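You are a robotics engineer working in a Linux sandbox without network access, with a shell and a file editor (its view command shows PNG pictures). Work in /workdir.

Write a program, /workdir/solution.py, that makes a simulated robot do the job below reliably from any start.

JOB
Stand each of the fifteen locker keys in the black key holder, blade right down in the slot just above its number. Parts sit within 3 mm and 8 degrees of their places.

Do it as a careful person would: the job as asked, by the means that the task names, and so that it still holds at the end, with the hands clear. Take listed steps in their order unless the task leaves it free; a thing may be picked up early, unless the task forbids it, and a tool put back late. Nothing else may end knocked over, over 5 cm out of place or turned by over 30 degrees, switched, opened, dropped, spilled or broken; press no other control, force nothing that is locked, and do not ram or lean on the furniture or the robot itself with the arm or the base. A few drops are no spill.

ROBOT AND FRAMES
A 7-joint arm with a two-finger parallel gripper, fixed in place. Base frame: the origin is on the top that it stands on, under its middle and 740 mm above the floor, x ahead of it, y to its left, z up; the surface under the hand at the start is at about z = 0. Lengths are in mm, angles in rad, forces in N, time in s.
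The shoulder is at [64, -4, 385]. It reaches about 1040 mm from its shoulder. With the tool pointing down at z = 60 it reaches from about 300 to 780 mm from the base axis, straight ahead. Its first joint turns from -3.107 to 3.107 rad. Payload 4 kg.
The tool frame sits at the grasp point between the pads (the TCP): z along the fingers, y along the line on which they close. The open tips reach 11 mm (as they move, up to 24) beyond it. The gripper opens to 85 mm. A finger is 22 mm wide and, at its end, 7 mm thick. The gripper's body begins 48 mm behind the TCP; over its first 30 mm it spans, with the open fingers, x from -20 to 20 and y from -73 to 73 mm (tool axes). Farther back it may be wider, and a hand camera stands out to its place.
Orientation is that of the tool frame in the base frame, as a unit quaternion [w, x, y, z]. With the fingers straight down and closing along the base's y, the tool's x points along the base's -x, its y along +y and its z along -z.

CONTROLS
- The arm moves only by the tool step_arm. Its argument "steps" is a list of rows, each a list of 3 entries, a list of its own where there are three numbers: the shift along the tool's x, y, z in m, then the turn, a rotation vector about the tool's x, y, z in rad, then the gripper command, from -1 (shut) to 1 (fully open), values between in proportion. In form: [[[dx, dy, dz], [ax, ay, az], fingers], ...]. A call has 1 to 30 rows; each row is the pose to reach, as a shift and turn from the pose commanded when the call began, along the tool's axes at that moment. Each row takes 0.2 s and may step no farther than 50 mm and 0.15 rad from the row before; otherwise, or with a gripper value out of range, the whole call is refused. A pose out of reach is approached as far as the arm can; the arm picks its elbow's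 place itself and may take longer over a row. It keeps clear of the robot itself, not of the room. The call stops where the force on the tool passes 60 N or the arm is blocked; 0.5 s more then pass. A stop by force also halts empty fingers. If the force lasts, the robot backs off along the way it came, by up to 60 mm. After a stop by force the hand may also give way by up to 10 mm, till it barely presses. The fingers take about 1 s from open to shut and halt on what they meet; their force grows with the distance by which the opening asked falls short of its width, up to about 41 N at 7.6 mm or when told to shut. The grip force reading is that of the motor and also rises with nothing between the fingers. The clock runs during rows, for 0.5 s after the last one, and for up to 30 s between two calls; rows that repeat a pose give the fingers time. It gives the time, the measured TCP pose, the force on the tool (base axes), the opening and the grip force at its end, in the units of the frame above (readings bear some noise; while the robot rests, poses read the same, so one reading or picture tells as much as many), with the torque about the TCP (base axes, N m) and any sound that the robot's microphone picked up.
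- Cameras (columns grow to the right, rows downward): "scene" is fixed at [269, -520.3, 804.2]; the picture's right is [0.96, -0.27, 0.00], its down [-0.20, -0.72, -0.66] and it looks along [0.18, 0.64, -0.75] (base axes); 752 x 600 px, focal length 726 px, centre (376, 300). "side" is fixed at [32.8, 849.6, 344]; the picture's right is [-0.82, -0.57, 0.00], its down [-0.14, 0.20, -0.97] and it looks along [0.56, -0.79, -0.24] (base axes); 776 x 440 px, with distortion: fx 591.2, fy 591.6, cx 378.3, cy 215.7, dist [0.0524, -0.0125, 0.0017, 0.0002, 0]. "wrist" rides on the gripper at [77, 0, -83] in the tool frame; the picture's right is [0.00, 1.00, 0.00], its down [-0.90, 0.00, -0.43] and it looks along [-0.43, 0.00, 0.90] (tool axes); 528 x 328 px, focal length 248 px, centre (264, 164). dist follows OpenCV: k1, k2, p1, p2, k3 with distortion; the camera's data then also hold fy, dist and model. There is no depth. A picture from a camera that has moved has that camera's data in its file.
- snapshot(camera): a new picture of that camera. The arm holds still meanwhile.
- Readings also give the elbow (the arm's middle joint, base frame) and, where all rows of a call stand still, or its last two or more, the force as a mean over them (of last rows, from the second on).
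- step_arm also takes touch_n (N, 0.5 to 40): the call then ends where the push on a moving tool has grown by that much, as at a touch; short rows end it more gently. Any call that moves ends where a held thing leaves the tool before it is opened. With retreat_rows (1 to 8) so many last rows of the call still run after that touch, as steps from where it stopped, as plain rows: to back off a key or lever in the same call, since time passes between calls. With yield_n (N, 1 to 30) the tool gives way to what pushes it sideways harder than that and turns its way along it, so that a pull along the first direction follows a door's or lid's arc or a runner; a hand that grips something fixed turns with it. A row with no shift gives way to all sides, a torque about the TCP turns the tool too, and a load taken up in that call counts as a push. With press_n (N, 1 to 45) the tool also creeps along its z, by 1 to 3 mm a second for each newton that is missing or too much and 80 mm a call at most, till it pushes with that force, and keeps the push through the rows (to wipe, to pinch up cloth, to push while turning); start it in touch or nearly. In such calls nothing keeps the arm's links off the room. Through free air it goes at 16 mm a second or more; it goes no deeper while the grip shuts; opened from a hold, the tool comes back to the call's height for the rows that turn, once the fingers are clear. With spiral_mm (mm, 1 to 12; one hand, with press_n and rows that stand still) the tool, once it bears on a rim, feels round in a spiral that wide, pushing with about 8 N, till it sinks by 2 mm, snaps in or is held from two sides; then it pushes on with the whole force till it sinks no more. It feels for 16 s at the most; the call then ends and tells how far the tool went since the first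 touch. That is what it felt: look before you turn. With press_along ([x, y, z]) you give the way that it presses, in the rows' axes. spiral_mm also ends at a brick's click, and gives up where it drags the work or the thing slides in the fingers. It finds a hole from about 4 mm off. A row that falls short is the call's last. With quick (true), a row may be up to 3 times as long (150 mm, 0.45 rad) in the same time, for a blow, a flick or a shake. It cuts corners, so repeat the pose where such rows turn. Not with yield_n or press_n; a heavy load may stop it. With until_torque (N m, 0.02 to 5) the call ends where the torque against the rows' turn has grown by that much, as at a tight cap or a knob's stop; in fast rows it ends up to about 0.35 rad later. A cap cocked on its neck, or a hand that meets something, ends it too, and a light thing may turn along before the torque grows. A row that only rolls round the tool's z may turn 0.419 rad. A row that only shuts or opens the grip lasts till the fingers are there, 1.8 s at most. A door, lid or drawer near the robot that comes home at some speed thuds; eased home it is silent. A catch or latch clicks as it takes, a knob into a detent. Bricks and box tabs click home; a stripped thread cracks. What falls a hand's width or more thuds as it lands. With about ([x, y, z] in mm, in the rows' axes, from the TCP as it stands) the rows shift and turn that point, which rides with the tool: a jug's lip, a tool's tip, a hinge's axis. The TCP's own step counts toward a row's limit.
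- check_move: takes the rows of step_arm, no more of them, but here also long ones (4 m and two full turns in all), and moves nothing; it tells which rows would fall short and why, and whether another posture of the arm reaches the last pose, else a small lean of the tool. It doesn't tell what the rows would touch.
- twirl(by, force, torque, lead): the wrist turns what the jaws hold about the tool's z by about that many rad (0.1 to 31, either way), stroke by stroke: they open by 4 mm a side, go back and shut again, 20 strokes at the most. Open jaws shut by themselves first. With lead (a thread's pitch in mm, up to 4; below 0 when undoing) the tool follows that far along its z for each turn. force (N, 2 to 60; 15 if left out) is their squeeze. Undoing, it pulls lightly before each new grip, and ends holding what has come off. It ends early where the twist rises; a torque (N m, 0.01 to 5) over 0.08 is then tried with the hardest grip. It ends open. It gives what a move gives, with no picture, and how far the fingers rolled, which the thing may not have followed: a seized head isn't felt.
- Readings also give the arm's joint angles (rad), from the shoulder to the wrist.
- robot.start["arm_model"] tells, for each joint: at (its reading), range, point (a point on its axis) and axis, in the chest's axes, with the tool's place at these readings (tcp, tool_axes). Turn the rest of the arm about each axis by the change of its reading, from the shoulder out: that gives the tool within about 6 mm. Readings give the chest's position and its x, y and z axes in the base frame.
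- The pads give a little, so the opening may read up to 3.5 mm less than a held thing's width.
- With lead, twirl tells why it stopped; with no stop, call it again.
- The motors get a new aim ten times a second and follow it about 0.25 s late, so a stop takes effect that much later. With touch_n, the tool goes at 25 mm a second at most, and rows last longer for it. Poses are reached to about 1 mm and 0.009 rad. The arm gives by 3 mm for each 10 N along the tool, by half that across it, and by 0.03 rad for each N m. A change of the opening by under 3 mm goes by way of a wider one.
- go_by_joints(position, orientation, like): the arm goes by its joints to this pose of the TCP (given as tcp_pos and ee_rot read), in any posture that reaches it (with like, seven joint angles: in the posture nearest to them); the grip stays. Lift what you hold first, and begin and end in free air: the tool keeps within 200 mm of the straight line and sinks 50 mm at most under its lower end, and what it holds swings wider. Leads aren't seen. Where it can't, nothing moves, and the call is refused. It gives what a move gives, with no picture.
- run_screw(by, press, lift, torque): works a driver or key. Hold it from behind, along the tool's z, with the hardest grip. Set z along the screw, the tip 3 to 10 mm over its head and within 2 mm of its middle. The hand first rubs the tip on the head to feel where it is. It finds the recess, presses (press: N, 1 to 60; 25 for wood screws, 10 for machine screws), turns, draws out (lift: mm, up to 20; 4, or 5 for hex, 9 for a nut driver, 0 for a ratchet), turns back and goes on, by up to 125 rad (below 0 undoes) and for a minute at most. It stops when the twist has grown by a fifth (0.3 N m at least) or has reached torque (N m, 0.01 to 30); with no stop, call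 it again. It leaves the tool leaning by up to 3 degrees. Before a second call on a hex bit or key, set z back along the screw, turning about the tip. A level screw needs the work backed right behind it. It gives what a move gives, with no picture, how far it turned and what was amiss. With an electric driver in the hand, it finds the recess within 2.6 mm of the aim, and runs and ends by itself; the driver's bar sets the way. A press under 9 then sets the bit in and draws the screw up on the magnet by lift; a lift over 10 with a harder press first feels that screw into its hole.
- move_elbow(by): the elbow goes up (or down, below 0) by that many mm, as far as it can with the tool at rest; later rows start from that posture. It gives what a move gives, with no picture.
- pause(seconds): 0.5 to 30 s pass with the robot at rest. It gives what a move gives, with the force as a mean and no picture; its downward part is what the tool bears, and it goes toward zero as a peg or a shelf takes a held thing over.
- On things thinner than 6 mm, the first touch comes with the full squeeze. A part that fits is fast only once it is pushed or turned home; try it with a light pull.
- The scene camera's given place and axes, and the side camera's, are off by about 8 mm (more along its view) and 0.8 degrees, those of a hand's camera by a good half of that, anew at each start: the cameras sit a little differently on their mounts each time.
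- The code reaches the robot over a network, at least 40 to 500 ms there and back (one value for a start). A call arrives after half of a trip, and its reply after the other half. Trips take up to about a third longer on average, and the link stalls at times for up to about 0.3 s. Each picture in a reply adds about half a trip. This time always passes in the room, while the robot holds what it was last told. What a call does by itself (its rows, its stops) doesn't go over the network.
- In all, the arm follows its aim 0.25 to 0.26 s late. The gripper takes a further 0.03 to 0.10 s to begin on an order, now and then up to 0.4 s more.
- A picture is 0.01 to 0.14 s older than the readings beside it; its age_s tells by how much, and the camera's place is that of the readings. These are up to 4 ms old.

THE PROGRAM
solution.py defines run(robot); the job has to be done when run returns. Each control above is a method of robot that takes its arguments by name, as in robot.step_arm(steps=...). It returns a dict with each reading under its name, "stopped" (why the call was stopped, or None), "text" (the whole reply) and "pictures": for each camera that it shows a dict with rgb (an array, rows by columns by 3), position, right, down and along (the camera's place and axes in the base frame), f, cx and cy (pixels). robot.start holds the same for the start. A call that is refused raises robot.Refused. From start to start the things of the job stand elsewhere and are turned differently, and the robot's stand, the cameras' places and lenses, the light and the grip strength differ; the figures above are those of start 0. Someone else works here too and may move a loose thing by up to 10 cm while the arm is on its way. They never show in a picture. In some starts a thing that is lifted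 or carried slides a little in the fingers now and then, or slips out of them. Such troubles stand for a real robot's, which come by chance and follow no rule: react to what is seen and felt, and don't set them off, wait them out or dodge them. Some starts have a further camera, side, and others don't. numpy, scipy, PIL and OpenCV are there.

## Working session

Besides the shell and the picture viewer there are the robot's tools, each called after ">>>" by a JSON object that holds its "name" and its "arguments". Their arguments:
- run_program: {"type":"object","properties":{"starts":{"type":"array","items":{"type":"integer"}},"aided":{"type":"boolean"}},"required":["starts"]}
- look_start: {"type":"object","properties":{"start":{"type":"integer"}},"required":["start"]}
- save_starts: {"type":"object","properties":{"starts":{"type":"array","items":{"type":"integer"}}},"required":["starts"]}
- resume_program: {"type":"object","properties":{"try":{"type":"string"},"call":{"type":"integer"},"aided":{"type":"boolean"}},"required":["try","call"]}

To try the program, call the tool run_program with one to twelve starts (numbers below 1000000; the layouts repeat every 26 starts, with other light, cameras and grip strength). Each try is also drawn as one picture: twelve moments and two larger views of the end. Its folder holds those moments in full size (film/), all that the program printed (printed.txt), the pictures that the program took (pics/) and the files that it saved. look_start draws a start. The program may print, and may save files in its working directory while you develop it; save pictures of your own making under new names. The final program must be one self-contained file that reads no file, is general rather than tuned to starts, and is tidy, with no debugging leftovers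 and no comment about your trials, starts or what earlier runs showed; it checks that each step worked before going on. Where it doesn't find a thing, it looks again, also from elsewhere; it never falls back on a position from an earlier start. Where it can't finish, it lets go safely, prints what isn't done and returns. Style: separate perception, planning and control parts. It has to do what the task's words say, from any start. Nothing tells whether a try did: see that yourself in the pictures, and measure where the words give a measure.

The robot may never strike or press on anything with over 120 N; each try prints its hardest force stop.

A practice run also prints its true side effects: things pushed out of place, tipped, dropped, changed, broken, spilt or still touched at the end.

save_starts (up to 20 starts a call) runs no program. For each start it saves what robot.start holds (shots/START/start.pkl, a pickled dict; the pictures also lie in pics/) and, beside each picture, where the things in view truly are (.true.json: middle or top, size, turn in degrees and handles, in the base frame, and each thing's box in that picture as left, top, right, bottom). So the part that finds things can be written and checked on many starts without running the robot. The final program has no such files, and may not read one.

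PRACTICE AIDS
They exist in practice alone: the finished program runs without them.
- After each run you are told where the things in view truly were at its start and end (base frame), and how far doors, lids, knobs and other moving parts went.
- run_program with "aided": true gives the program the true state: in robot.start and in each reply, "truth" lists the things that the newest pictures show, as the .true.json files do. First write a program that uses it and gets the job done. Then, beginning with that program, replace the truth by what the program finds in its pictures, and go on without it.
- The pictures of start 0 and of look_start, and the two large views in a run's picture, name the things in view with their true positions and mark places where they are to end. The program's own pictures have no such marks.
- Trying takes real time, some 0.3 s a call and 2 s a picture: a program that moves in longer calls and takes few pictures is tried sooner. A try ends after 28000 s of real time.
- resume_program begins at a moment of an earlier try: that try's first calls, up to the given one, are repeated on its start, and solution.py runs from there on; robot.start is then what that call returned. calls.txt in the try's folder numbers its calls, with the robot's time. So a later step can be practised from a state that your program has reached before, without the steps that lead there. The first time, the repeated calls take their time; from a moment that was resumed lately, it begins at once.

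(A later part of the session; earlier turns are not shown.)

```bash
cd /workdir && ls -la . src runs && cat src/a_base.py
```

```text
.:
total 84
drwxr-xr-x  7 agent agent 4096 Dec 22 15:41 .
drwxr-xr-x 22 root  root  4096 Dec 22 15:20 ..
-rw-r--r--  1 agent agent 3357 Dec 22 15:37 cal.py
-rw-r--r--  1 agent agent  276 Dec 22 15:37 cal0.pkl
-rw-r--r--  1 agent agent 4334 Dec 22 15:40 holders.pkl
-rw-r--r--  1 agent agent  438 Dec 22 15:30 kin.py
-rw-r--r--  1 agent agent 1405 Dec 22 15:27 lay.py
-rw-r--r--  1 agent agent 4398 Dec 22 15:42 o1
-rw-r--r--  1 agent agent 4409 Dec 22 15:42 o2
drwxr-xr-x  2 agent agent 4096 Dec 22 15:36 pics
drwxr-xr-x  5 agent agent 4096 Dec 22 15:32 runs
drwxr-xr-x 28 agent agent 4096 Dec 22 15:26 shots
-rw-r--r--  1 agent agent 2212 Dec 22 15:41 simplan.py
-rw-r--r--  1 agent agent 2587 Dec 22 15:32 solution.py
drwxr-xr-x  2 agent agent 4096 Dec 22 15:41 src
drwxr-xr-x  3 agent agent 4096 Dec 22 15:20 start0
-rw-r--r--  1 agent agent 2450 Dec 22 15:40 t.py
-rw-r--r--  1 agent agent 1198 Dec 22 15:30 util.py

runs:
total 20
drwxr-xr-x 5 agent agent 4096 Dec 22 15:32 .
drwxr-xr-x 7 agent agent 4096 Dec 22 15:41 ..
drwxr-xr-x 3 agent agent 4096 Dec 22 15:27 003_start12
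drwxr-xr-x 4 agent agent 4096 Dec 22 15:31 004_start0
drwxr-xr-x 4 agent agent 4096 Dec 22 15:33 005_start0

src:
total 56
drwxr-xr-x 2 agent agent  4096 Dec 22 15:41 .
drwxr-xr-x 7 agent agent  4096 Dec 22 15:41 ..
-rw-r--r-- 1 agent agent  4405 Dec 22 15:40 a_base.py
-rw-r--r-- 1 agent agent 14960 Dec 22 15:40 b_see.py
-rw-r--r-- 1 agent agent 23206 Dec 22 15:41 c_plan.py
"""Stands fifteen numbered locker keys in their slots of the key holder.

A lying key is pinched across its head with the hand leaning over it, so that a quarter turn about
the line of the jaws stands it blade down. A key that cannot be taken that way is first laid on a
free patch of the bench. Lengths are in mm; poses are 4 x 4 matrices in the base frame.
"""
from dataclasses import dataclass, field
from functools import cached_property
from itertools import product

import cv2
import numpy as np
from numpy.linalg import inv, norm
from scipy.ndimage import map_coordinates
from scipy.optimize import least_squares
from scipy.spatial.transform import Rotation

# ======================================================================================
# Shapes
# ======================================================================================

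NUMBERS = range(1, 16)
YELLOW, BLUE, RED = range(3)

# Key frame: from the middle of the head, x and y to the right and top of its number, z out of it.
HEAD = np.array([14.0, 15.0, 6.0])  # half sizes
HEAD_ROUNDING = 3.0
BLADE = np.array([4.0, 12.0, 1.3])  # half sizes
BLADE_MIDDLE = -HEAD[1] - BLADE[1]
BLADE_LENGTH = 2 * BLADE[1]

# Holder frame: from the mouth of the middle slot, x and y to the right and top of its numbers.
SLOT_PITCH = (52.0, 56.0)
HOLDER_HEIGHT = 32.0
HOLDER_BODY = ((-135, -97, -HOLDER_HEIGHT), (135, 80, 0))
HOLDER_LUGS = ((-158, -28, -HOLDER_HEIGHT), (158, 8, 7 - HOLDER_HEIGHT))
LABEL = np.array([14.5, 10.0, 0.0])  # half sizes
LABEL_OFFSET = np.array([0.0, -21.6, 0.0])

CORNERS = np.array(list(product((-1.0, 1.0), repeat=3)))


def shift(x=0.0, y=0.0, z=0.0):
    pose = np.eye(4)
    pose[:3, 3] = x, y, z
    return pose


def make_pose(position, rotation):
    pose = shift(*position)
    pose[:3, :3] = rotation
    return pose


def turn(axis, degrees):
    return make_pose((0, 0, 0), Rotation.from_euler(axis, degrees, degrees=True).as_matrix())


def nudge(values):
    """Pose from a shift and a rotation vector in degrees."""
    return make_pose(values[:3], cv2.Rodrigues(np.radians(values[3:6]))[0])


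def carry(pose, points):
    """Points of a frame, or of each of a stack of frames, in the frame above."""
    moved = np.asarray(points) @ np.swapaxes(pose[..., :3, :3], -1, -2)
    return moved + (pose[:3, 3] if pose.ndim == 2 else pose[..., None, :3, 3])


def gap(one, other):
    """Distance and angle in degrees between two poses."""
    step = inv(one) @ other
    return norm(step[:3, 3]), np.degrees(Rotation.from_matrix(step[:3, :3]).magnitude())


def unit(vectors):
    return vectors / np.maximum(norm(vectors, axis=-1, keepdims=True), 1e-9)


def box(frame, low, high):
    """A box as its middle's pose and its half sizes."""
    low, high = np.array(low, float), np.array(high, float)
    return frame @ shift(*(low + high) / 2), np.abs(high - low) / 2


def box_corners(pose, half):
    return carry(pose, CORNERS * half)


def plane_grid(half_x, half_y, step):
    """Points of the plane z = 0, in the order of a picture's pixels."""
    columns, rows = round(half_x / step), round(half_y / step)
    x, y = np.meshgrid(np.arange(-columns, columns + 1), np.arange(rows, -rows - 1, -1))
    return np.stack([x, y, 0 * x], -1) * step


def colour_of(number):
    return (number - 1) // 5


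def slot_of(number):
    """The mouth of a number's slot in the holder frame."""
    row, column = divmod(number - 1, 5)
    return np.array([(column - 2) * SLOT_PITCH[0], (1 - row) * SLOT_PITCH[1], 0.0])


def seat_of(holder, number, backward=False):
    """The pose of a key that stands right down in its slot."""
    upright = turn("z", 180 * backward) @ turn("x", 90)
    return holder @ shift(*slot_of(number)) @ shift(z=HEAD[1]) @ upright


def key_boxes(pose):
    return [(pose, HEAD), (pose @ shift(y=BLADE_MIDDLE), BLADE)]


def tip_reach(opening):
    """How far the finger tips, which swing on links, lie beyond the TCP."""
    return np.sqrt(57.0 ** 2 - (opening / 2 - 6) ** 2) - 32.8


def finger_boxes(opening):
    """Pad, its backing and the knuckle of both fingers, in the tool frame."""
    inner, tip = opening / 2, tip_reach(opening)
    parts = ((11, 7.5, 38, 0), (9, 13.5, 42, 6), (14, 31, 56, 44))
    return [box(np.eye(4), (-wide, side * inner, tip - root), (wide, side * (inner + thick), tip - end))
            for side in (-1, 1) for wide, thick, root, end in parts]
```

```bash
cd /workdir && cat src/b_see.py
```

```text
# ======================================================================================
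# Perception
# ======================================================================================

PRINT_STEP = 0.5
PRINT_GRID = plane_grid(11, 11, PRINT_STEP)


@dataclass
class Blob:
    colour: int
    outline: np.ndarray
    middle: np.ndarray
    area: float


class View:
    """A picture with its camera. A wrist picture also knows the pose and opening of the hand."""

    def __init__(self, picture, tool=None, mount=None, opening=None):
        self.picture, self.tool, self.opening = picture, tool, opening
        self.pose = self.given_pose(picture) if tool is None else tool @ mount
        self.focal = np.array([picture["f"], picture.get("fy", picture["f"])], float)
        self.centre = np.array([picture["cx"], picture["cy"]], float) - 0.5
        self.bulge = picture["dist"][0] if "dist" in picture else 0.0
        self.shape = picture["rgb"].shape[:2]

    @staticmethod
    def given_pose(picture):
        axes = np.stack([picture[name] for name in ("right", "down", "along")], 1)
        return make_pose(picture["position"], Rotation.from_matrix(axes).as_matrix())

    @property
    def eye(self):
        return self.pose[:3, 3]

    def project(self, points):
        local = (np.asarray(points) - self.eye) @ self.pose[:3, :3]
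        flat = local[..., :2] / np.maximum(local[..., 2:], 1.0)
        spread = np.minimum((flat ** 2).sum(-1, keepdims=True), 1.0)
        return flat * (1 + self.bulge * spread) * self.focal + self.centre

    def rays(self, pixels):
        flat = (np.asarray(pixels) - self.centre) / self.focal
        flat = flat / (1 + self.bulge * (flat ** 2).sum(-1, keepdims=True))
        return unit(flat @ self.pose[:3, :2].T + self.pose[:3, 2])

    def on_level(self, pixels, height):
        """Where the rays through some pixels come down to a height."""
        rays = self.rays(pixels)
        return self.eye + rays * (height - self.eye[2]) / np.minimum(rays[..., 2:], -1e-3)

    def pixel_size(self, point):
        return (point - self.eye) @ self.pose[:3, 2] / self.focal[0]

    def sample(self, image, points):
        pixels = self.project(points)
        return map_coordinates(image, [pixels[..., 1], pixels[..., 0]], order=1, output=np.float32)

    def cover(self, boxes, grow=0.0):
        """Mask of the pixels that some boxes cover."""
        mask = np.zeros(self.shape, np.uint8)
        for pose, half in boxes:
            pixels = self.project(box_corners(pose, half + grow)).clip(-3e4, 3e4)
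            cv2.fillConvexPoly(mask, cv2.convexHull(np.round(pixels).astype(np.int32)), 1)
        return mask > 0

    @cached_property
    def unhidden(self):
        """1 where the fingers leave the view free."""
        fingers = [] if self.tool is None else finger_boxes(self.opening)
        return 1 - self.cover([(self.tool @ pose, half) for pose, half in fingers], 1.5).astype(np.float32)

    def shows(self, points):
        return self.sample(self.unhidden, points).min() > 0.99

    @cached_property
    def rgb(self):
        """The picture with its colour cast taken out."""
        rgb = np.asarray(self.picture["rgb"], np.float32)
        pixels = rgb[::4, ::4].reshape(-1, 3)
        greys = pixels[(np.ptp(pixels, axis=1) < 0.3 * pixels.max(1)) & (pixels.min(1) > 25)]
        if len(greys) < 100:
            return rgb
        return rgb / np.median(greys / greys.mean(1, keepdims=True), axis=0)

    @cached_property
    def tints(self):
        """How strongly yellow, blue and red each pixel is."""
        red, green, blue = np.moveaxis(self.rgb, -1, 0)
        return np.stack([np.minimum(red, green) - blue, blue - (2 * red + green) / 3, red - np.maximum(green, blue)])

    @cached_property
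    def colours(self):
        """Masks of the yellow, blue and red pixels."""
        tints = np.stack([cv2.GaussianBlur(tint, (0, 0), 0.7) for tint in self.tints])
        strong = tints.max(0) > 5 + 0.27 * cv2.GaussianBlur(self.rgb.max(2), (0, 0), 0.7)
        return [strong & (tints.argmax(0) == colour) for colour in (YELLOW, BLUE, RED)]

    @cached_property
    def inks(self):
        """For each colour of ground, an image in which the print on it is bright."""
        red, green, blue = np.moveaxis(self.rgb, -1, 0)
        return [-(red + green) / 2, (red + green) / 2, (green + blue) / 2]

    def blobs(self, ignore=None):
        found = []
        for colour, mask in enumerate(self.colours):
            mask = (mask if ignore is None else mask & ~ignore).astype(np.uint8)
            mask = cv2.morphologyEx(mask, cv2.MORPH_CLOSE, np.ones((3, 3), np.uint8))
            for contour in cv2.findContours(mask, cv2.RETR_EXTERNAL, cv2.CHAIN_APPROX_SIMPLE)[0]:
                hull = cv2.convexHull(contour)
                moments = cv2.moments(hull)
                if moments["m00"] >= 20:
                    middle = np.array([moments["m10"], moments["m01"]]) / moments["m00"]
                    found.append(Blob(colour, hull[:, 0].astype(float), middle, moments["m00"]))
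        return found


def find_holder(view):
    """The holder's rough pose from its three rows of coloured labels, or None."""
    blobs = view.blobs()
    if len(blobs) < 9:
        return None
    seen = np.array([complex(*view.on_level(blob.middle, HOLDER_HEIGHT)[:2]) for blob in blobs])
    labels = np.array([complex(*(slot_of(number) + LABEL_OFFSET)[:2]) for number in NUMBERS])
    unlike = np.array([[1e3 * (blob.colour != colour_of(number)) for blob in blobs] for number in NUMBERS])
    best, most = None, 8
    for first, second in product(range(len(blobs)), repeat=2):
        step = seen[second] - seen[first]
        if blobs[first].colour != blobs[second].colour or abs(abs(step) - SLOT_PITCH[0]) > 9:
            continue
        for column in range(4):
            heading = step / abs(step)
            origin = seen[first] - heading * labels[5 * blobs[first].colour + column]
            for tolerance in (14, 11, 9):
                misses = np.abs((origin + heading * labels)[:, None] - seen) + unlike
                hits = np.flatnonzero(misses.min(1) < tolerance)
                if len(hits) < 4:
                    break
                model, found = labels[hits], seen[misses.argmin(1)[hits]]
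                heading = np.exp(1j * np.angle(np.vdot(model - model.mean(), found - found.mean())))
                origin = found.mean() - heading * model.mean()
            if len(hits) > most and {0, 4} <= set(hits % 5):
                most = len(hits)
                best = shift(origin.real, origin.imag, HOLDER_HEIGHT) @ turn("z", np.angle(heading, deg=True))
    return best


def find_slots(view, holder):
    """Pixels of the slot mouths that show near where the holder's pose puts them, by number."""
    step = 0.25
    x, y, _ = np.moveaxis(plane_grid(11.5, 11.5, step), -1, 0)
    ring = (np.hypot(x, y) < 10) & ((np.abs(x) > 5.8) | (np.abs(y) > 2.7))
    ring = cv2.GaussianBlur(ring.astype(np.float32), (0, 0), 2.5)
    grey, window, found = view.rgb.min(2), plane_grid(24, 24, step), {}
    for number in NUMBERS:
        mouth = holder @ shift(*slot_of(number))
        scores = cv2.matchTemplate(view.sample(grey, carry(mouth, window)), ring, cv2.TM_CCOEFF_NORMED)
        _, peak, _, (column, row) = cv2.minMaxLoc(scores[1:-1, 1:-1])
        around = scores[row:row + 3, column:column + 3]
        if peak < 0.88 or around.max() > peak:
            continue
        fine = [(low - high) / (2 * (low + high - 2 * top) - 1e-9) for low, top, high in (around[1], around[:, 1])]
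        right, down = (np.add((column + 1, row + 1), fine) - len(scores) // 2) * step
        mouth = mouth @ shift(right, -down)
        if view.shows(carry(mouth, plane_grid(10, 10, 5))):
            found[number] = view.project(mouth[:3, 3])
    return found


def calibrate(views, holder, mount):
    """Fits the holder's pose and the wrist camera's mount to the slots in several wrist views.

    Returns both and the number of views that agree with them; the views get their fitted poses.
    """
    sightings = [(view, slots) for view in views if len(slots := find_slots(view, holder)) >= 4]

    def unpack(values):
        return holder @ nudge([*values[:3], 0, 0, values[3]]), mount @ nudge(values[4:])

    def misses(values):
        fitted_holder, fitted_mount = unpack(values)
        for view in views:
            view.pose = view.tool @ fitted_mount
        return [(view.project(carry(fitted_holder, [slot_of(number) for number in slots]))
                 - list(slots.values())).ravel() for view, slots in sightings]

    trust = np.array([0.001, 0.001, 0.1, 0.001, 0.1, 0.1, 0.1, 0.6, 0.6, 0.6])
    fit = least_squares(lambda values: np.concatenate([*misses(values), trust * values]), np.zeros(10),
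                        loss="soft_l1", f_scale=0.4)
    return *unpack(fit.x), sum(np.median(np.abs(miss)) < 0.6 for miss in misses(fit.x))


def standardised(values):
    values = values - values.mean()
    return values / max(norm(values), 1e-6)


def learn_prints(views, holder):
    """What the face of each key shows: the number of its label on the holder, underlined."""
    x, y, _ = np.moveaxis(PRINT_GRID, -1, 0)
    underline = np.clip((7.05 - np.abs(x)) / PRINT_STEP, 0, 1) * np.clip((1.1 - np.abs(y + 7.7)) / PRINT_STEP, 0, 1)
    underline = cv2.GaussianBlur(underline, (0, 0), 0.9)
    prints = {}
    for number in NUMBERS:
        on_label = (PRINT_GRID - (0, 1.9, 0)) / (0.98 if number < 10 else 0.89)
        inside = (np.abs(on_label[..., :2]) < LABEL[:2] - 1.5).all(-1)
        points = carry(holder, slot_of(number) + LABEL_OFFSET + on_label[inside])
        clear = sorted((view for view in views if view.shows(points)), key=lambda view: norm(view.eye - points[0]))
        if clear:
            ink = np.mean([standardised(view.sample(view.inks[colour_of(number)], points)) for view in clear[:3]], 0)
            ground, full = np.percentile(ink, (25, 97))
            face = underline.copy()
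            face[inside] += (ink - ground) / (full - ground)
            prints[number] = face.astype(np.float32)
    return prints


def fit_print(views, prints, number, pose, free):
    """Moves a key's pose along some of its six freedoms till its print matches the views best.

    Returns the correlation and the pose.
    """
    wanted = standardised(prints[number].ravel())
    face = PRINT_GRID.reshape(-1, 3) + (0, 0, HEAD[2])

    def moved(values):
        return pose @ nudge(values @ np.eye(6)[list(free)])

    def misses(values):
        points = carry(moved(values), face)
        return np.concatenate([standardised(view.sample(view.inks[colour_of(number)], points)) - wanted
                               for view in views]).astype(float)

    def slopes(values):
        return np.stack([(misses(values + step) - misses(values - step)) / 0.6 for step in 0.3 * np.eye(len(free))], 1)

    fit = least_squares(misses, np.zeros(len(free)), slopes, max_nfev=20, ftol=1e-3)
    return 1 - fit.cost / len(views), moved(fit.x)


def read_keys(view, prints, numbers, around, radius):
    """The keys whose prints lie in the plane of a key's face at `around`, within a radius of it.

    Returns their poses by number.
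    """
    window = plane_grid(11 + radius, 11 + radius, PRINT_STEP) + (0, 0, HEAD[2])
    ink, best = view.inks[colour_of(numbers[0])], {}
    for angle in range(0, 360, 10):
        frame = around @ turn("z", angle)
        patch = view.sample(ink, carry(frame, window))
        for number in numbers:
            scores = cv2.matchTemplate(patch, prints[number], cv2.TM_CCOEFF_NORMED)
            _, score, _, at = cv2.minMaxLoc(np.where(scores < 0.999, scores, 0))
            if score > best.get(number, (0.55,))[0]:
                right, down = (np.array(at) - len(scores) // 2) * PRINT_STEP
                best[number] = score, frame @ shift(right, -down)
    fits = {number: fit_print([view], prints, number, pose, (0, 1, 5)) for number, (_, pose) in best.items()}
    keys = {}
    for number, (score, pose) in fits.items():
        rivals = [rival for other, (rival, place) in fits.items() if other != number and gap(pose, place)[0] < 15]
        if score > max(0.8, max(rivals, default=0) + 0.03) and view.shows(carry(pose, PRINT_GRID + (0, 0, HEAD[2]))):
            keys[number] = pose
    return keys


def head_outline(view, pose):
    """Pixels round the eight rounded corners of a key's head."""
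    centres = carry(pose, CORNERS * (HEAD - HEAD_ROUNDING))
    rays = unit(centres - view.eye)
    across = unit(np.cross(rays, view.pose[:3, 1]))
    angles = np.linspace(0, 2 * np.pi, 24, endpoint=False)[:, None, None]
    rims = centres + HEAD_ROUNDING * (np.cos(angles) * across + np.sin(angles) * np.cross(rays, across))
    return view.project(rims).reshape(-1, 2)


def sharp_outline(view, blob):
    """A blob's outline to a fraction of a pixel: where its tint has fallen to half."""
    zoom = 4
    low = np.maximum(blob.outline.min(0).astype(int) - 6, 0)
    high = blob.outline.max(0).astype(int) + 7
    tint = cv2.GaussianBlur(view.tints[blob.colour], (0, 0), 0.6)[low[1]:high[1], low[0]:high[0]]
    tint = cv2.resize(tint, None, fx=zoom, fy=zoom, interpolation=cv2.INTER_LINEAR)
    near = np.zeros(tint.shape, np.uint8)
    cv2.fillConvexPoly(near, np.round((blob.outline - low + 0.5) * zoom - 0.5).astype(np.int32), 1)
    level = cv2.dilate(tint * near, cv2.getStructuringElement(cv2.MORPH_ELLIPSE, (5 * zoom + 1,) * 2))
    near = cv2.dilate(near, cv2.getStructuringElement(cv2.MORPH_ELLIPSE, (3 * zoom + 1,) * 2))
    points = cv2.findNonZero(((tint > np.maximum(level / 2, 4)) & (near > 0)).astype(np.uint8))
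    return blob.outline if points is None else (cv2.convexHull(points)[:, 0] + 0.5) / zoom - 0.5 + low


def fit_head(view, number, pose):
    """Fits a key that can slide and pivot between the jaws to the outline of its head.

    Returns the pose, or None where no such head shows near the given one.
    """
    expected = view.project(pose[:3, 3])
    size = view.pixel_size(pose[:3, 3])
    blobs = [blob for blob in view.blobs() if blob.colour == colour_of(number)
             and norm(blob.middle - expected) * size < 20 and blob.area * size ** 2 > 220]
    if not blobs:
        return None
    angles = np.linspace(0, 2 * np.pi, 32, endpoint=False)
    directions = np.stack([np.cos(angles), np.sin(angles)])
    outline = sharp_outline(view, min(blobs, key=lambda blob: norm(blob.middle - expected)))
    extents = (outline @ directions).max(0)
    trust = np.array([0.3, 0.15, 0.1, 0.03, 0.5, 0.5])

    def misses(values):
        model = (head_outline(view, pose @ nudge(values)) @ directions).max(0)
        return np.concatenate([model - extents, trust * values])

    fit = least_squares(misses, np.zeros(6), loss="soft_l1", f_scale=0.7)
    return pose @ nudge(fit.x) if np.abs(fit.fun[:len(angles)]).mean() < 1.0 else None
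```

```bash
cd /workdir && cat src/c_plan.py
```

```text
# ======================================================================================
# Planning
# ======================================================================================

# The robot's stand in the base frame: foot, plate, the arm's column and the mast.
STAND = (((-112, -112, 0), (112, 112, 50)), ((-116, -137, 48), (116, 218, 85)),
         ((8, -52, 80), (112, 52, 440)), ((-98, 128, 80), (-22, 204, 1400)))
# The holder is screwed to the bench, so the room is known from it: two walls and the sign boards.
WALLS = (((-2000, 385, -99), (2000, 900, 2000)), ((-1000, -2000, -99), (-510, 900, 2000)),
         ((430, 165, -99), (2000, 400, 260)))
NEXT_WORKPLACE = (((405, -175, -99), (520, 165, 12)), ((515, -175, -99), (2000, 165, 50)))
WORKPLACE = ((-400, -340), (330, 260))

HOVER = 55.0  # height over a grasp from which the hand goes straight down
ENTRY = 66.0  # height over its seat at which a key clears the standing ones
AIM = BLADE_LENGTH + 7  # height over its seat at which a key is lined up
PAD_GAP = 1.3  # between the pads' lowest corner and what a key lies on
JAW_SLACK = 12.0  # opening beyond the width of a grasp
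RELEASE = 2 * HEAD[0] + 9  # opening that frees a key between its neighbours
STANDING_LEANS = (28, 32, 36, 40, 44)


class Arm:
    """Kinematics of the arm, for whole stacks of postures at once."""

    SWIVELS = np.radians([0, 12, -12, 25, -25, 40, -40, 55, -55, 72, -72])

    def __init__(self, start):
        model = start["arm_model"]
        chest = make_pose(start["chest position"], np.transpose(start["chest axes"]))
        self.limits = np.array(model["range"]).T
        self.axes = unit(np.array(model["axis"]) @ chest[:3, :3].T)
        self.points = carry(chest, model["point"])
        self.tool = chest @ make_pose(model["tcp"], np.transpose(model["tool_axes"]))
        self.tool, self.points, self.axes = self.forward(-np.array(model["at"]))
        self.shoulder = np.array([*self.points[0, :2], self.points[1, 2]])
        self.upper, self.fore, self.hand = np.diff([*self.points[1::2, 2], self.tool[2, 3]])

    def forward(self, joints):
        """The tool's pose, and a point and the axis of each joint."""
        pose = np.broadcast_to(np.eye(4), joints.shape[:-1] + (4, 4))
        points, axes = [], []
        for point, axis, angle in zip(self.points, self.axes, np.moveaxis(joints, -1, 0)):
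            points.append(pose[..., :3, :3] @ point + pose[..., :3, 3])
            axes.append(pose[..., :3, :3] @ axis)
            screw = np.zeros((4, 4))
            screw[:3, :3], screw[:3, 3] = np.cross(np.eye(3), axis), np.cross(point, axis)
            angle = np.asarray(angle)[..., None, None]
            pose = pose @ (np.eye(4) + np.sin(angle) * screw + (1 - np.cos(angle)) * (screw @ screw))
        return pose @ self.tool, np.stack(points, -2), np.stack(axes, -2)

    def settle(self, joints, targets, rounds=3):
        """Draws postures onto their target poses. Returns them and which of them arrived."""
        for remaining in range(rounds, -1, -1):
            tools, points, axes = self.forward(joints)
            twist = np.cross(tools[:, :3, :3], targets[:, :3, :3], axis=1).sum(2) / 2
            error = np.concatenate([(targets - tools)[:, :3, 3] / 300, twist], 1)
            if not remaining:
                return joints, norm(error, axis=1) < 0.004
            effects = np.concatenate([np.cross(axes, tools[:, None, :3, 3] - points) / 300, axes], 2)
            damped = effects.transpose(0, 2, 1) @ effects + 1e-3 * np.eye(6)
            joints = joints + (effects @ np.linalg.solve(damped, error[..., None]))[..., 0].clip(-0.4, 0.4)

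    def postures(self, targets):
        """For each target pose, one posture per place of the elbow and bend of the wrist, and its cost."""
        swivels = np.tile(np.repeat(self.SWIVELS, 2), len(targets))
        bends = np.resize([1.0, -1.0], len(swivels))
        each = np.repeat(targets, 2 * len(self.SWIVELS), axis=0)
        wrist = each[:, :3, 3] - self.hand * each[:, :3, 2] - self.shoulder
        span = norm(wrist, axis=1, keepdims=True)
        line = wrist / span
        up = unit((0, 0, 1) - line * line[:, 2:])
        out = np.cos(swivels)[:, None] * up + np.sin(swivels)[:, None] * np.cross(line, up)
        rise = np.arccos(np.clip((self.upper ** 2 + span ** 2 - self.fore ** 2) / (2 * self.upper * span), -1, 1))
        upper = np.cos(rise) * line + np.sin(rise) * out
        fore = unit(wrist - self.upper * upper)
        ahead = np.where((upper * wrist)[:, :2].sum(1) < 0, -1, 1)
        joints = np.zeros((len(each), 7))
        joints[:, 0] = np.arctan2(ahead * upper[:, 1], ahead * upper[:, 0])
        joints[:, 1] = ahead * np.arccos(upper[:, 2].clip(-1, 1))
        frame = Rotation.from_euler("ZY", joints[:, :2])
        fore = frame.apply(fore, inverse=True)
        joints[:, 2], joints[:, 3] = -np.arctan2(fore[:, 1], fore[:, 0]), np.arccos(fore[:, 2].clip(-1, 1))
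        frame = frame * Rotation.from_euler("ZY", joints[:, 2:4] * (-1, 1))
        rest = frame.inv().as_matrix() @ each[:, :3, :3] @ self.tool[:3, :3].T
        joints[:, 4] = -np.arctan2(bends * rest[:, 1, 2], bends * rest[:, 0, 2])
        joints[:, 5] = bends * np.arccos(rest[:, 2, 2].clip(-1, 1))
        joints[:, 6] = -np.arctan2(bends * rest[:, 2, 1], -bends * rest[:, 2, 0])
        valid = self.leeway(joints).min(1) > 0.05
        joints[valid], valid[valid.copy()] = self.settle(joints[valid], each[valid])
        leeway = self.leeway(joints)
        cost = (0.7 * swivels ** 2 + 6 * np.maximum(0.4 - leeway, 0).sum(1)
                + 4 * np.maximum(0.45 - np.abs(joints[:, 5]), 0))
        cost[~valid | (leeway.min(1) < 0.1) | (joints[:, 3] < 0.25)] = np.inf
        return joints.reshape(len(targets), -1, 7), cost.reshape(len(targets), -1)

    def leeway(self, joints):
        return np.minimum(joints - self.limits[0], self.limits[1] - joints)


def travel(one, other):
    """The cost of going from one posture to another."""
    steps = np.abs(one - other)
    return 0.5 * steps.max(-1) + 0.1 * steps.sum(-1)


def surface_points(pose, half, spacing):
    lines = [np.linspace(-1, 1, int(np.ceil(2 * size / spacing)) + 1) for size in half]
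    points = np.array(list(product(*lines)))
    return carry(pose, points[np.abs(points).max(1) == 1] * half)


def box_distance(points, pose, half):
    outside = np.abs((points - pose[:3, 3]) @ pose[:3, :3]) - half
    return norm(np.maximum(outside, 0), axis=-1) + np.minimum(outside.max(-1), 0)


@dataclass
class Thing:
    """Something coloured on the bench that has not been read as a key."""
    colour: int
    place: np.ndarray


@dataclass
class World:
    """What is known of the bench: the poses of loose and of standing keys by number, and other things."""
    holder: np.ndarray
    mount: np.ndarray
    loose: dict = field(default_factory=dict)
    standing: dict = field(default_factory=dict)
    things: list = field(default_factory=list)

    @property
    def bench(self):
        return self.holder[2, 3] - HOLDER_HEIGHT

    def holder_boxes(self):
        return [box(self.holder, *HOLDER_BODY)] + [(pose, HEAD) for pose in self.standing.values()]

    def fixtures(self):
        return [box(np.eye(4), *part) for part in STAND] + [box(self.holder, *wall) for wall in WALLS]

    def obstacles(self, without=None):
        boxes = self.fixtures() + self.holder_boxes() + [box(self.holder, *HOLDER_LUGS)]
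        boxes += [part for number, pose in self.loose.items() if number != without for part in key_boxes(pose)]
        boxes += [box(shift(*thing.place[:2], self.bench), (-15, -15, 0), (15, 15, 40)) for thing in self.things]
        begin = carry(inv(self.holder), self.loose[without][:3, 3])[0] + 55 if without in self.loose else 0
        return boxes + [box(self.holder, (max(low[0], begin), *low[1:]), (max(high[0], begin), *high[1:]))
                        for low, high in NEXT_WORKPLACE]


@dataclass
class Grasp:
    """The tool's pose in a key's frame, and the width between the jaws."""
    tool: np.ndarray
    width: float
    cost: float = 0.0


def pinch(spin, lean, middle, width, cost):
    """A grasp with the pads' lowest corner just over the bench and their end centred at `middle`."""
    tilt = np.radians(lean)
    end = shift(y=middle, z=PAD_GAP + 11 * abs(np.sin(tilt)) - HEAD[2])
    down = turn("z", spin) @ turn("x", 180 - lean) @ turn("z", -90)
    return Grasp(end @ down @ shift(z=-tip_reach(width)), width, cost)


def standing_grasps():
    """Grasps that leave the blade and the foot of the head free to go into the holder."""
    return [pinch(0, lean, 11 * np.cos(np.radians(lean)) - 10.5, 2 * HEAD[0], abs(lean - 36) / 25)
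            for lean in STANDING_LEANS]


def shifting_grasps():
    """Grasps across or along a key that will do to lay it elsewhere."""
    across, along = (0, 2 * HEAD[0], 0.0), (-BLADE[1], 2 * HEAD[1] + BLADE_LENGTH, 2.5)
    ways = [(spin + skew, *across[:2], abs(skew) / 8) for spin in (0, 180) for skew in (0, 10, -10, 20, -20)]
    ways += [(spin, *along) for spin in (90, -90)]
    return [pinch(spin, lean, middle, width, cost + (lean / 45) ** 2)
            for spin, middle, width, cost in ways for lean in range(-56, 41, 8)]


@dataclass
class Transfer:
    """How to take a key and where to bring it, with the postures for hovering over both places."""
    grasp: Grasp
    take_joints: np.ndarray
    goal: np.ndarray
    goal_joints: np.ndarray
    into_holder: bool
    cost: float


def inspection_pose(holder, seat):
    """Where a held key is looked at over its slot: with no label of its colour behind it."""
    backward = seat[:3, 2] @ holder[:3, 1] > 0
    return shift(z=AIM + 4 * backward) @ seat @ shift(z=26 * backward)


class Planner:
    """Chooses views, grasps and routes that the arm can reach without touching anything."""

    LINK_RADIUS = 58.0

    def __init__(self, arm, world):
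        self.arm, self.world = arm, world

    def hand_balls(self, opening, held=None):
        """Centres and radii of balls that wrap the hand and a held key, in the tool frame."""
        def block(low, high):
            return surface_points(*box(np.eye(4), low, high), 16)

        knuckle = opening / 2 + 40
        groups = [(surface_points(*part, 7), 0) for part in finger_boxes(opening)]
        groups += [(block((-16, -knuckle, -56), (16, knuckle, -40)), 3), (block((-18, -70, -88), (18, 70, -58)), 4),
                   (block((-51, -17, -120), (-32, 17, -84)), 5), (block((40, -44, -160), (76, 44, -143)), 8),
                   (carry(self.world.mount, [(0, 0, -15)]), 24), ([(0, 0, -z) for z in range(115, 240, 20)], 47)]
        if held is not None:
            groups += [(surface_points(*part, 8), 0) for part in key_boxes(held)]
        return (np.concatenate([points for points, _ in groups]),
                np.concatenate([np.full(len(points), radius) for points, radius in groups]))

    def hand_clearance(self, tools, opening, obstacles, held=None, enough=25.0):
        """For each tool pose, the room round the hand, and the height of its lowest point over the bench."""
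        centres, radii = self.hand_balls(opening, held)
        centres = carry(tools, centres)
        undersides = centres[..., 2] - radii
        room = np.full(undersides.shape, enough)
        for pose, half in obstacles:
            near = box_distance(tools[:, :3, 3] - 110 * tools[:, :3, 2], pose, half) < 200 + enough
            near = near[:, None] & (undersides < box_corners(pose, half)[:, 2].max() + enough)
            room[near] = np.minimum(room[near], box_distance(centres[near], pose, half) - radii[near.nonzero()[1]])
        return room.min(1), undersides.min(1) - self.world.bench

    def arm_clearance(self, joints):
        """For each posture, the room round the arm's links."""
        tools, points, _ = self.arm.forward(joints)
        shoulder, elbow, wrist = (points[:, index, None] for index in (1, 3, 5))
        shares = np.linspace(0, 1, 6)[:, None]
        upper = shoulder + shares * (elbow - shoulder)
        hand = wrist + shares * (tools[:, None, :3, 3] - wrist)
        links = np.concatenate([upper[:, 2:], elbow + shares * (wrist - elbow), hand[:, 1:2]], 1)
        room = [box_distance(links, *fixture).min(1) for fixture in self.world.fixtures()]
        room.append(links[..., 2].min(1) - 85)
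        room.append(norm(upper[:, :, None] - hand[:, None], axis=-1).min((1, 2)) - 100)
        return np.min(room, 0) - self.LINK_RADIUS

    def reach(self, strokes, opening, obstacles, least=2.0):
        """Postures for the first pose of each stroke, a short run of tool poses, and the cost of the run."""
        strokes = np.asarray(strokes)
        joints, cost = self.arm.postures(strokes[:, 0])
        for index in range(strokes.shape[1] - 1, -1, -1):
            alive = np.flatnonzero(np.isfinite(cost).any(1))
            if not len(alive):
                break
            room, height = self.hand_clearance(strokes[alive, index], opening, obstacles)
            postures, extra = self.arm.postures(strokes[alive, index]) if index else (joints[alive], 0 * cost[alive].clip(0, 0))
            extra += np.where((room < least) | (height < 0.5), np.inf, 0.2 * np.maximum(9 - room, 0))[:, None]
            extra[np.abs(postures - joints[alive]).max(2) > 0.7] = np.inf
            usable = np.isfinite(extra + cost[alive])
            room = self.arm_clearance(postures[usable])
            extra[usable] += np.where(room < 8, np.inf, 0.02 * np.maximum(40 - room, 0))
            cost[alive] += extra
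        return joints, cost / np.sqrt(strokes.shape[1])

    def view(self, now, target, sights, spins=range(0, 360, 30)):
        """A tool pose and posture that show a target to the wrist camera, or None.

        A sight is the camera's distance, its bearing from the target in the holder frame, its slant
        from the vertical and a cost; a spin is the turn of the picture against the holder's numbers.
        """
        at_target = make_pose(target, self.world.holder[:3, :3])
        options = list(product(sights, spins))
        tools = np.array([at_target @ turn("z", bearing) @ turn("y", slant) @ turn("z", spin - bearing)
                          @ shift(z=distance) @ turn("x", 180 - 9) @ inv(self.world.mount)
                          for (distance, bearing, slant, _), spin in options])
        joints, cost = self.reach(tools[:, None], 70, self.world.obstacles(), least=15)
        cost += np.array([sight[3] for sight, _ in options])[:, None] + travel(joints, now)
        cost[tools[:, 2, 3] < self.world.bench + 70] = np.inf
        best = np.unravel_index(cost.argmin(), cost.shape)
        return (tools[best[0]], joints[best]) if np.isfinite(cost[best]) else None

    def take(self, poses, grasps, obstacles):
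        """Hovering postures and costs for pairs of a key's pose and a grasp of one width."""
        strokes = [[shift(z=HOVER) @ pose @ grasp.tool, pose @ grasp.tool] for pose, grasp in zip(poses, grasps)]
        joints, cost = self.reach(strokes, grasps[0].width + JAW_SLACK, obstacles)
        return joints, cost + np.array([[grasp.cost] for grasp in grasps])

    def insert(self, number, grasps, obstacles):
        """For each grasp: the seats, the postures over them and the costs of putting a key in its slot."""
        seats = [seat_of(self.world.holder, number, backward) for backward in (False, True)]
        strokes = [[pose @ grasp.tool for pose in (shift(z=ENTRY) @ seat, inspection_pose(self.world.holder, seat), seat)]
                   for grasp in grasps for seat in seats]
        joints, cost = self.reach(strokes, RELEASE, obstacles)
        cost[1::2] += 4
        return np.repeat(seats, cost.shape[1], 0), joints.reshape(len(grasps), -1, 7), cost.reshape(len(grasps), -1)

    def to_holder(self, now, number):
        """The transfer that stands a loose key in its slot in one grasp, or None."""
        grasps, obstacles = standing_grasps(), self.world.obstacles(without=number)
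        take_joints, take_cost = self.take([self.world.loose[number]] * len(grasps), grasps, obstacles)
        if not np.isfinite(take_cost).any():
            return None
        seats, seat_joints, seat_cost = self.insert(number, grasps, obstacles)
        cost = ((take_cost + travel(take_joints, now))[:, :, None] + seat_cost[:, None]
                + 1.5 * travel(take_joints[:, :, None], seat_joints[:, None]))
        way, first, second = np.unravel_index(cost.argmin(), cost.shape)
        if not np.isfinite(cost.min()):
            return None
        return Transfer(grasps[way], take_joints[way, first], seats[second], seat_joints[way, second], True, cost.min())

    def free_patches(self, near, obstacles, count=12):
        """Places on the bench with room round them, well within reach and not far from a given one."""
        (left, front), (right, back) = WORKPLACE
        places = carry(self.world.holder, [(x, y, HEAD[2] - HOLDER_HEIGHT)
                                           for x in range(left, right, 30) for y in range(front, back, 30)])
        room = np.min([box_distance(places, *obstacle) for obstacle in obstacles], 0)
        radius = norm((places - self.arm.shoulder)[:, :2], axis=1)
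        cost = norm(places - near, axis=1) + 3 * np.maximum(np.abs(radius - 470) - 90, 0) - 5 * room.clip(0, 80)
        chosen = []
        for index in np.argsort(cost):
            if len(chosen) < count and room[index] > 50 and all(norm(places[index] - other) > 70 for other in chosen):
                chosen.append(places[index])
        return chosen

    def lay(self, number, near, obstacles):
        """Flat poses from which a key can go to its slot, with the postures that take it and their costs."""
        grasps = standing_grasps()
        _, seat_joints, seat_cost = self.insert(number, grasps, obstacles)
        seat_cost = seat_cost + np.array([[grasp.cost] for grasp in grasps])
        best = np.unravel_index(seat_cost.argmin(), seat_cost.shape)
        poses = np.array([shift(*place) @ turn("z", spin)
                          for place in self.free_patches(near, obstacles) for spin in range(0, 360, 30)])
        joints, cost = self.take(poses, [grasps[best[0]]] * len(poses), obstacles)
        cost += seat_cost[best] + travel(joints, seat_joints[best])
        usable = np.isfinite(cost).any(1)
        return poses[usable], joints[usable], cost[usable]

    def to_bench(self, now, number):
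        """The transfer that lays a loose key where it can be taken for its slot, or None."""
        pose, obstacles = self.world.loose[number], self.world.obstacles(without=number)
        takes, every = [], shifting_grasps()
        for width in {grasp.width for grasp in every}:
            grasps = [grasp for grasp in every if grasp.width == width]
            joints, cost = self.take([pose] * len(grasps), grasps, obstacles)
            takes += [take for take in zip(grasps, joints, cost + travel(joints, now)) if np.isfinite(take[2]).any()]
        takes.sort(key=lambda take: take[2].min())
        return self.lay_down(number, pose[:3, 3], takes[:3], obstacles) if takes else None

    def lay_down(self, number, near, takes, obstacles):
        """The best way to the bench from some takes, each a grasp with its postures and their costs."""
        poses, next_joints, next_cost = self.lay(number, near, obstacles)
        transfers = []
        for grasp, take_joints, take_cost in takes if len(poses) else ():
            joints, cost = self.take(poses, [grasp] * len(poses), obstacles)
            cost += (next_cost[:, None] + travel(joints[:, :, None], next_joints[:, None])).min(2) - grasp.cost
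            cost = cost[..., None] + take_cost + 1.5 * travel(joints[:, :, None], take_joints)
            place, second, first = np.unravel_index(cost.argmin(), cost.shape)
            if np.isfinite(cost.min()):
                transfers.append(Transfer(grasp, take_joints[first], poses[place], joints[place, second], False, cost.min()))
        return min(transfers, key=lambda transfer: transfer.cost, default=None)

    def route(self, start, goal, opening, held=None):
        """Postures by which the arm gets from one posture to another in free air, or None."""
        obstacles = self.world.obstacles()

        def spare(joints):
            room, height = self.hand_clearance(self.arm.forward(joints)[0], opening, obstacles, held)
            return np.stack([room - 18, height - 45, self.arm_clearance(joints) - 20,
                             100 * self.arm.leeway(joints).min(1) - 5], 1)

        ends = np.array([start, goal])
        end_places, end_spare = self.arm.forward(ends)[0][:, :3, 3], np.minimum(spare(ends) - 3, 0)

        def is_free(path):
            joints = np.concatenate([np.linspace(one, other, 2 + int(norm(other - one) / 0.04))
                                     for one, other in zip(path, path[1:])])
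            for some in (joints[::7], joints):
                away = norm(self.arm.forward(some)[0][:, None, :3, 3] - end_places, axis=-1)
                allowed = np.minimum(end_spare + 0.1 * away[..., None], 0).min(1)
                if (spare(some) < allowed).any():
                    return False
            return True

        for path in self.paths(start, goal):
            if is_free(path):
                return self.in_legs(path)
        return None

    def paths(self, start, goal):
        """Ever more roundabout chains of postures, first those that keep the tool over the straight line."""
        ends = self.arm.forward(np.array([start, goal]))[0][:, :3, 3]
        if self.strays(start, goal) < 1:
            yield np.array([start, goal])
        legs = 2 + int(np.abs(goal - start).max() / 1.6)
        for lift, shares in product((0, 30, 70, 130, 220), (np.arange(1, legs) / legs, np.linspace(0.05, 0.95, legs + 2))):
            joints = start + shares[:, None] * (goal - start)
            targets = self.arm.forward(joints)[0]
            targets[:, :3, 3] = ends[0] + shares[:, None] * (ends[1] - ends[0]) + (0, 0, lift)
            yield np.array([start, *self.arm.settle(joints, targets, 6)[0], goal])
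        random = np.random.default_rng(0)
        for spread in np.linspace(0.0, 1.0, 120):
            joints = np.array([start, (start + goal) / 2 + random.normal(0, spread, 7), goal])
            joints[:, 1] -= random.uniform(0, 0.5, 3)
            yield np.array([start, *joints, goal])

    def strays(self, start, goal):
        """How far a move by the joints takes the tool off the straight line, as a share of what is welcome."""
        places = self.arm.forward(np.linspace(start, goal, 15))[0][:, :3, 3]
        aside = norm(places - np.linspace(places[0], places[-1], 15), axis=1).max()
        return max(aside / 110, (places[[0, -1], 2].min() - places[:, 2].min()) / 35)

    def in_legs(self, path):
        """The postures of a path after its first, with more between them where the tool would stray far."""
        legs = []
        for start, goal in zip(path, path[1:]):
            legs += [goal] if self.strays(start, goal) < 1 else self.in_legs([start, (start + goal) / 2, goal])
        return legs
```

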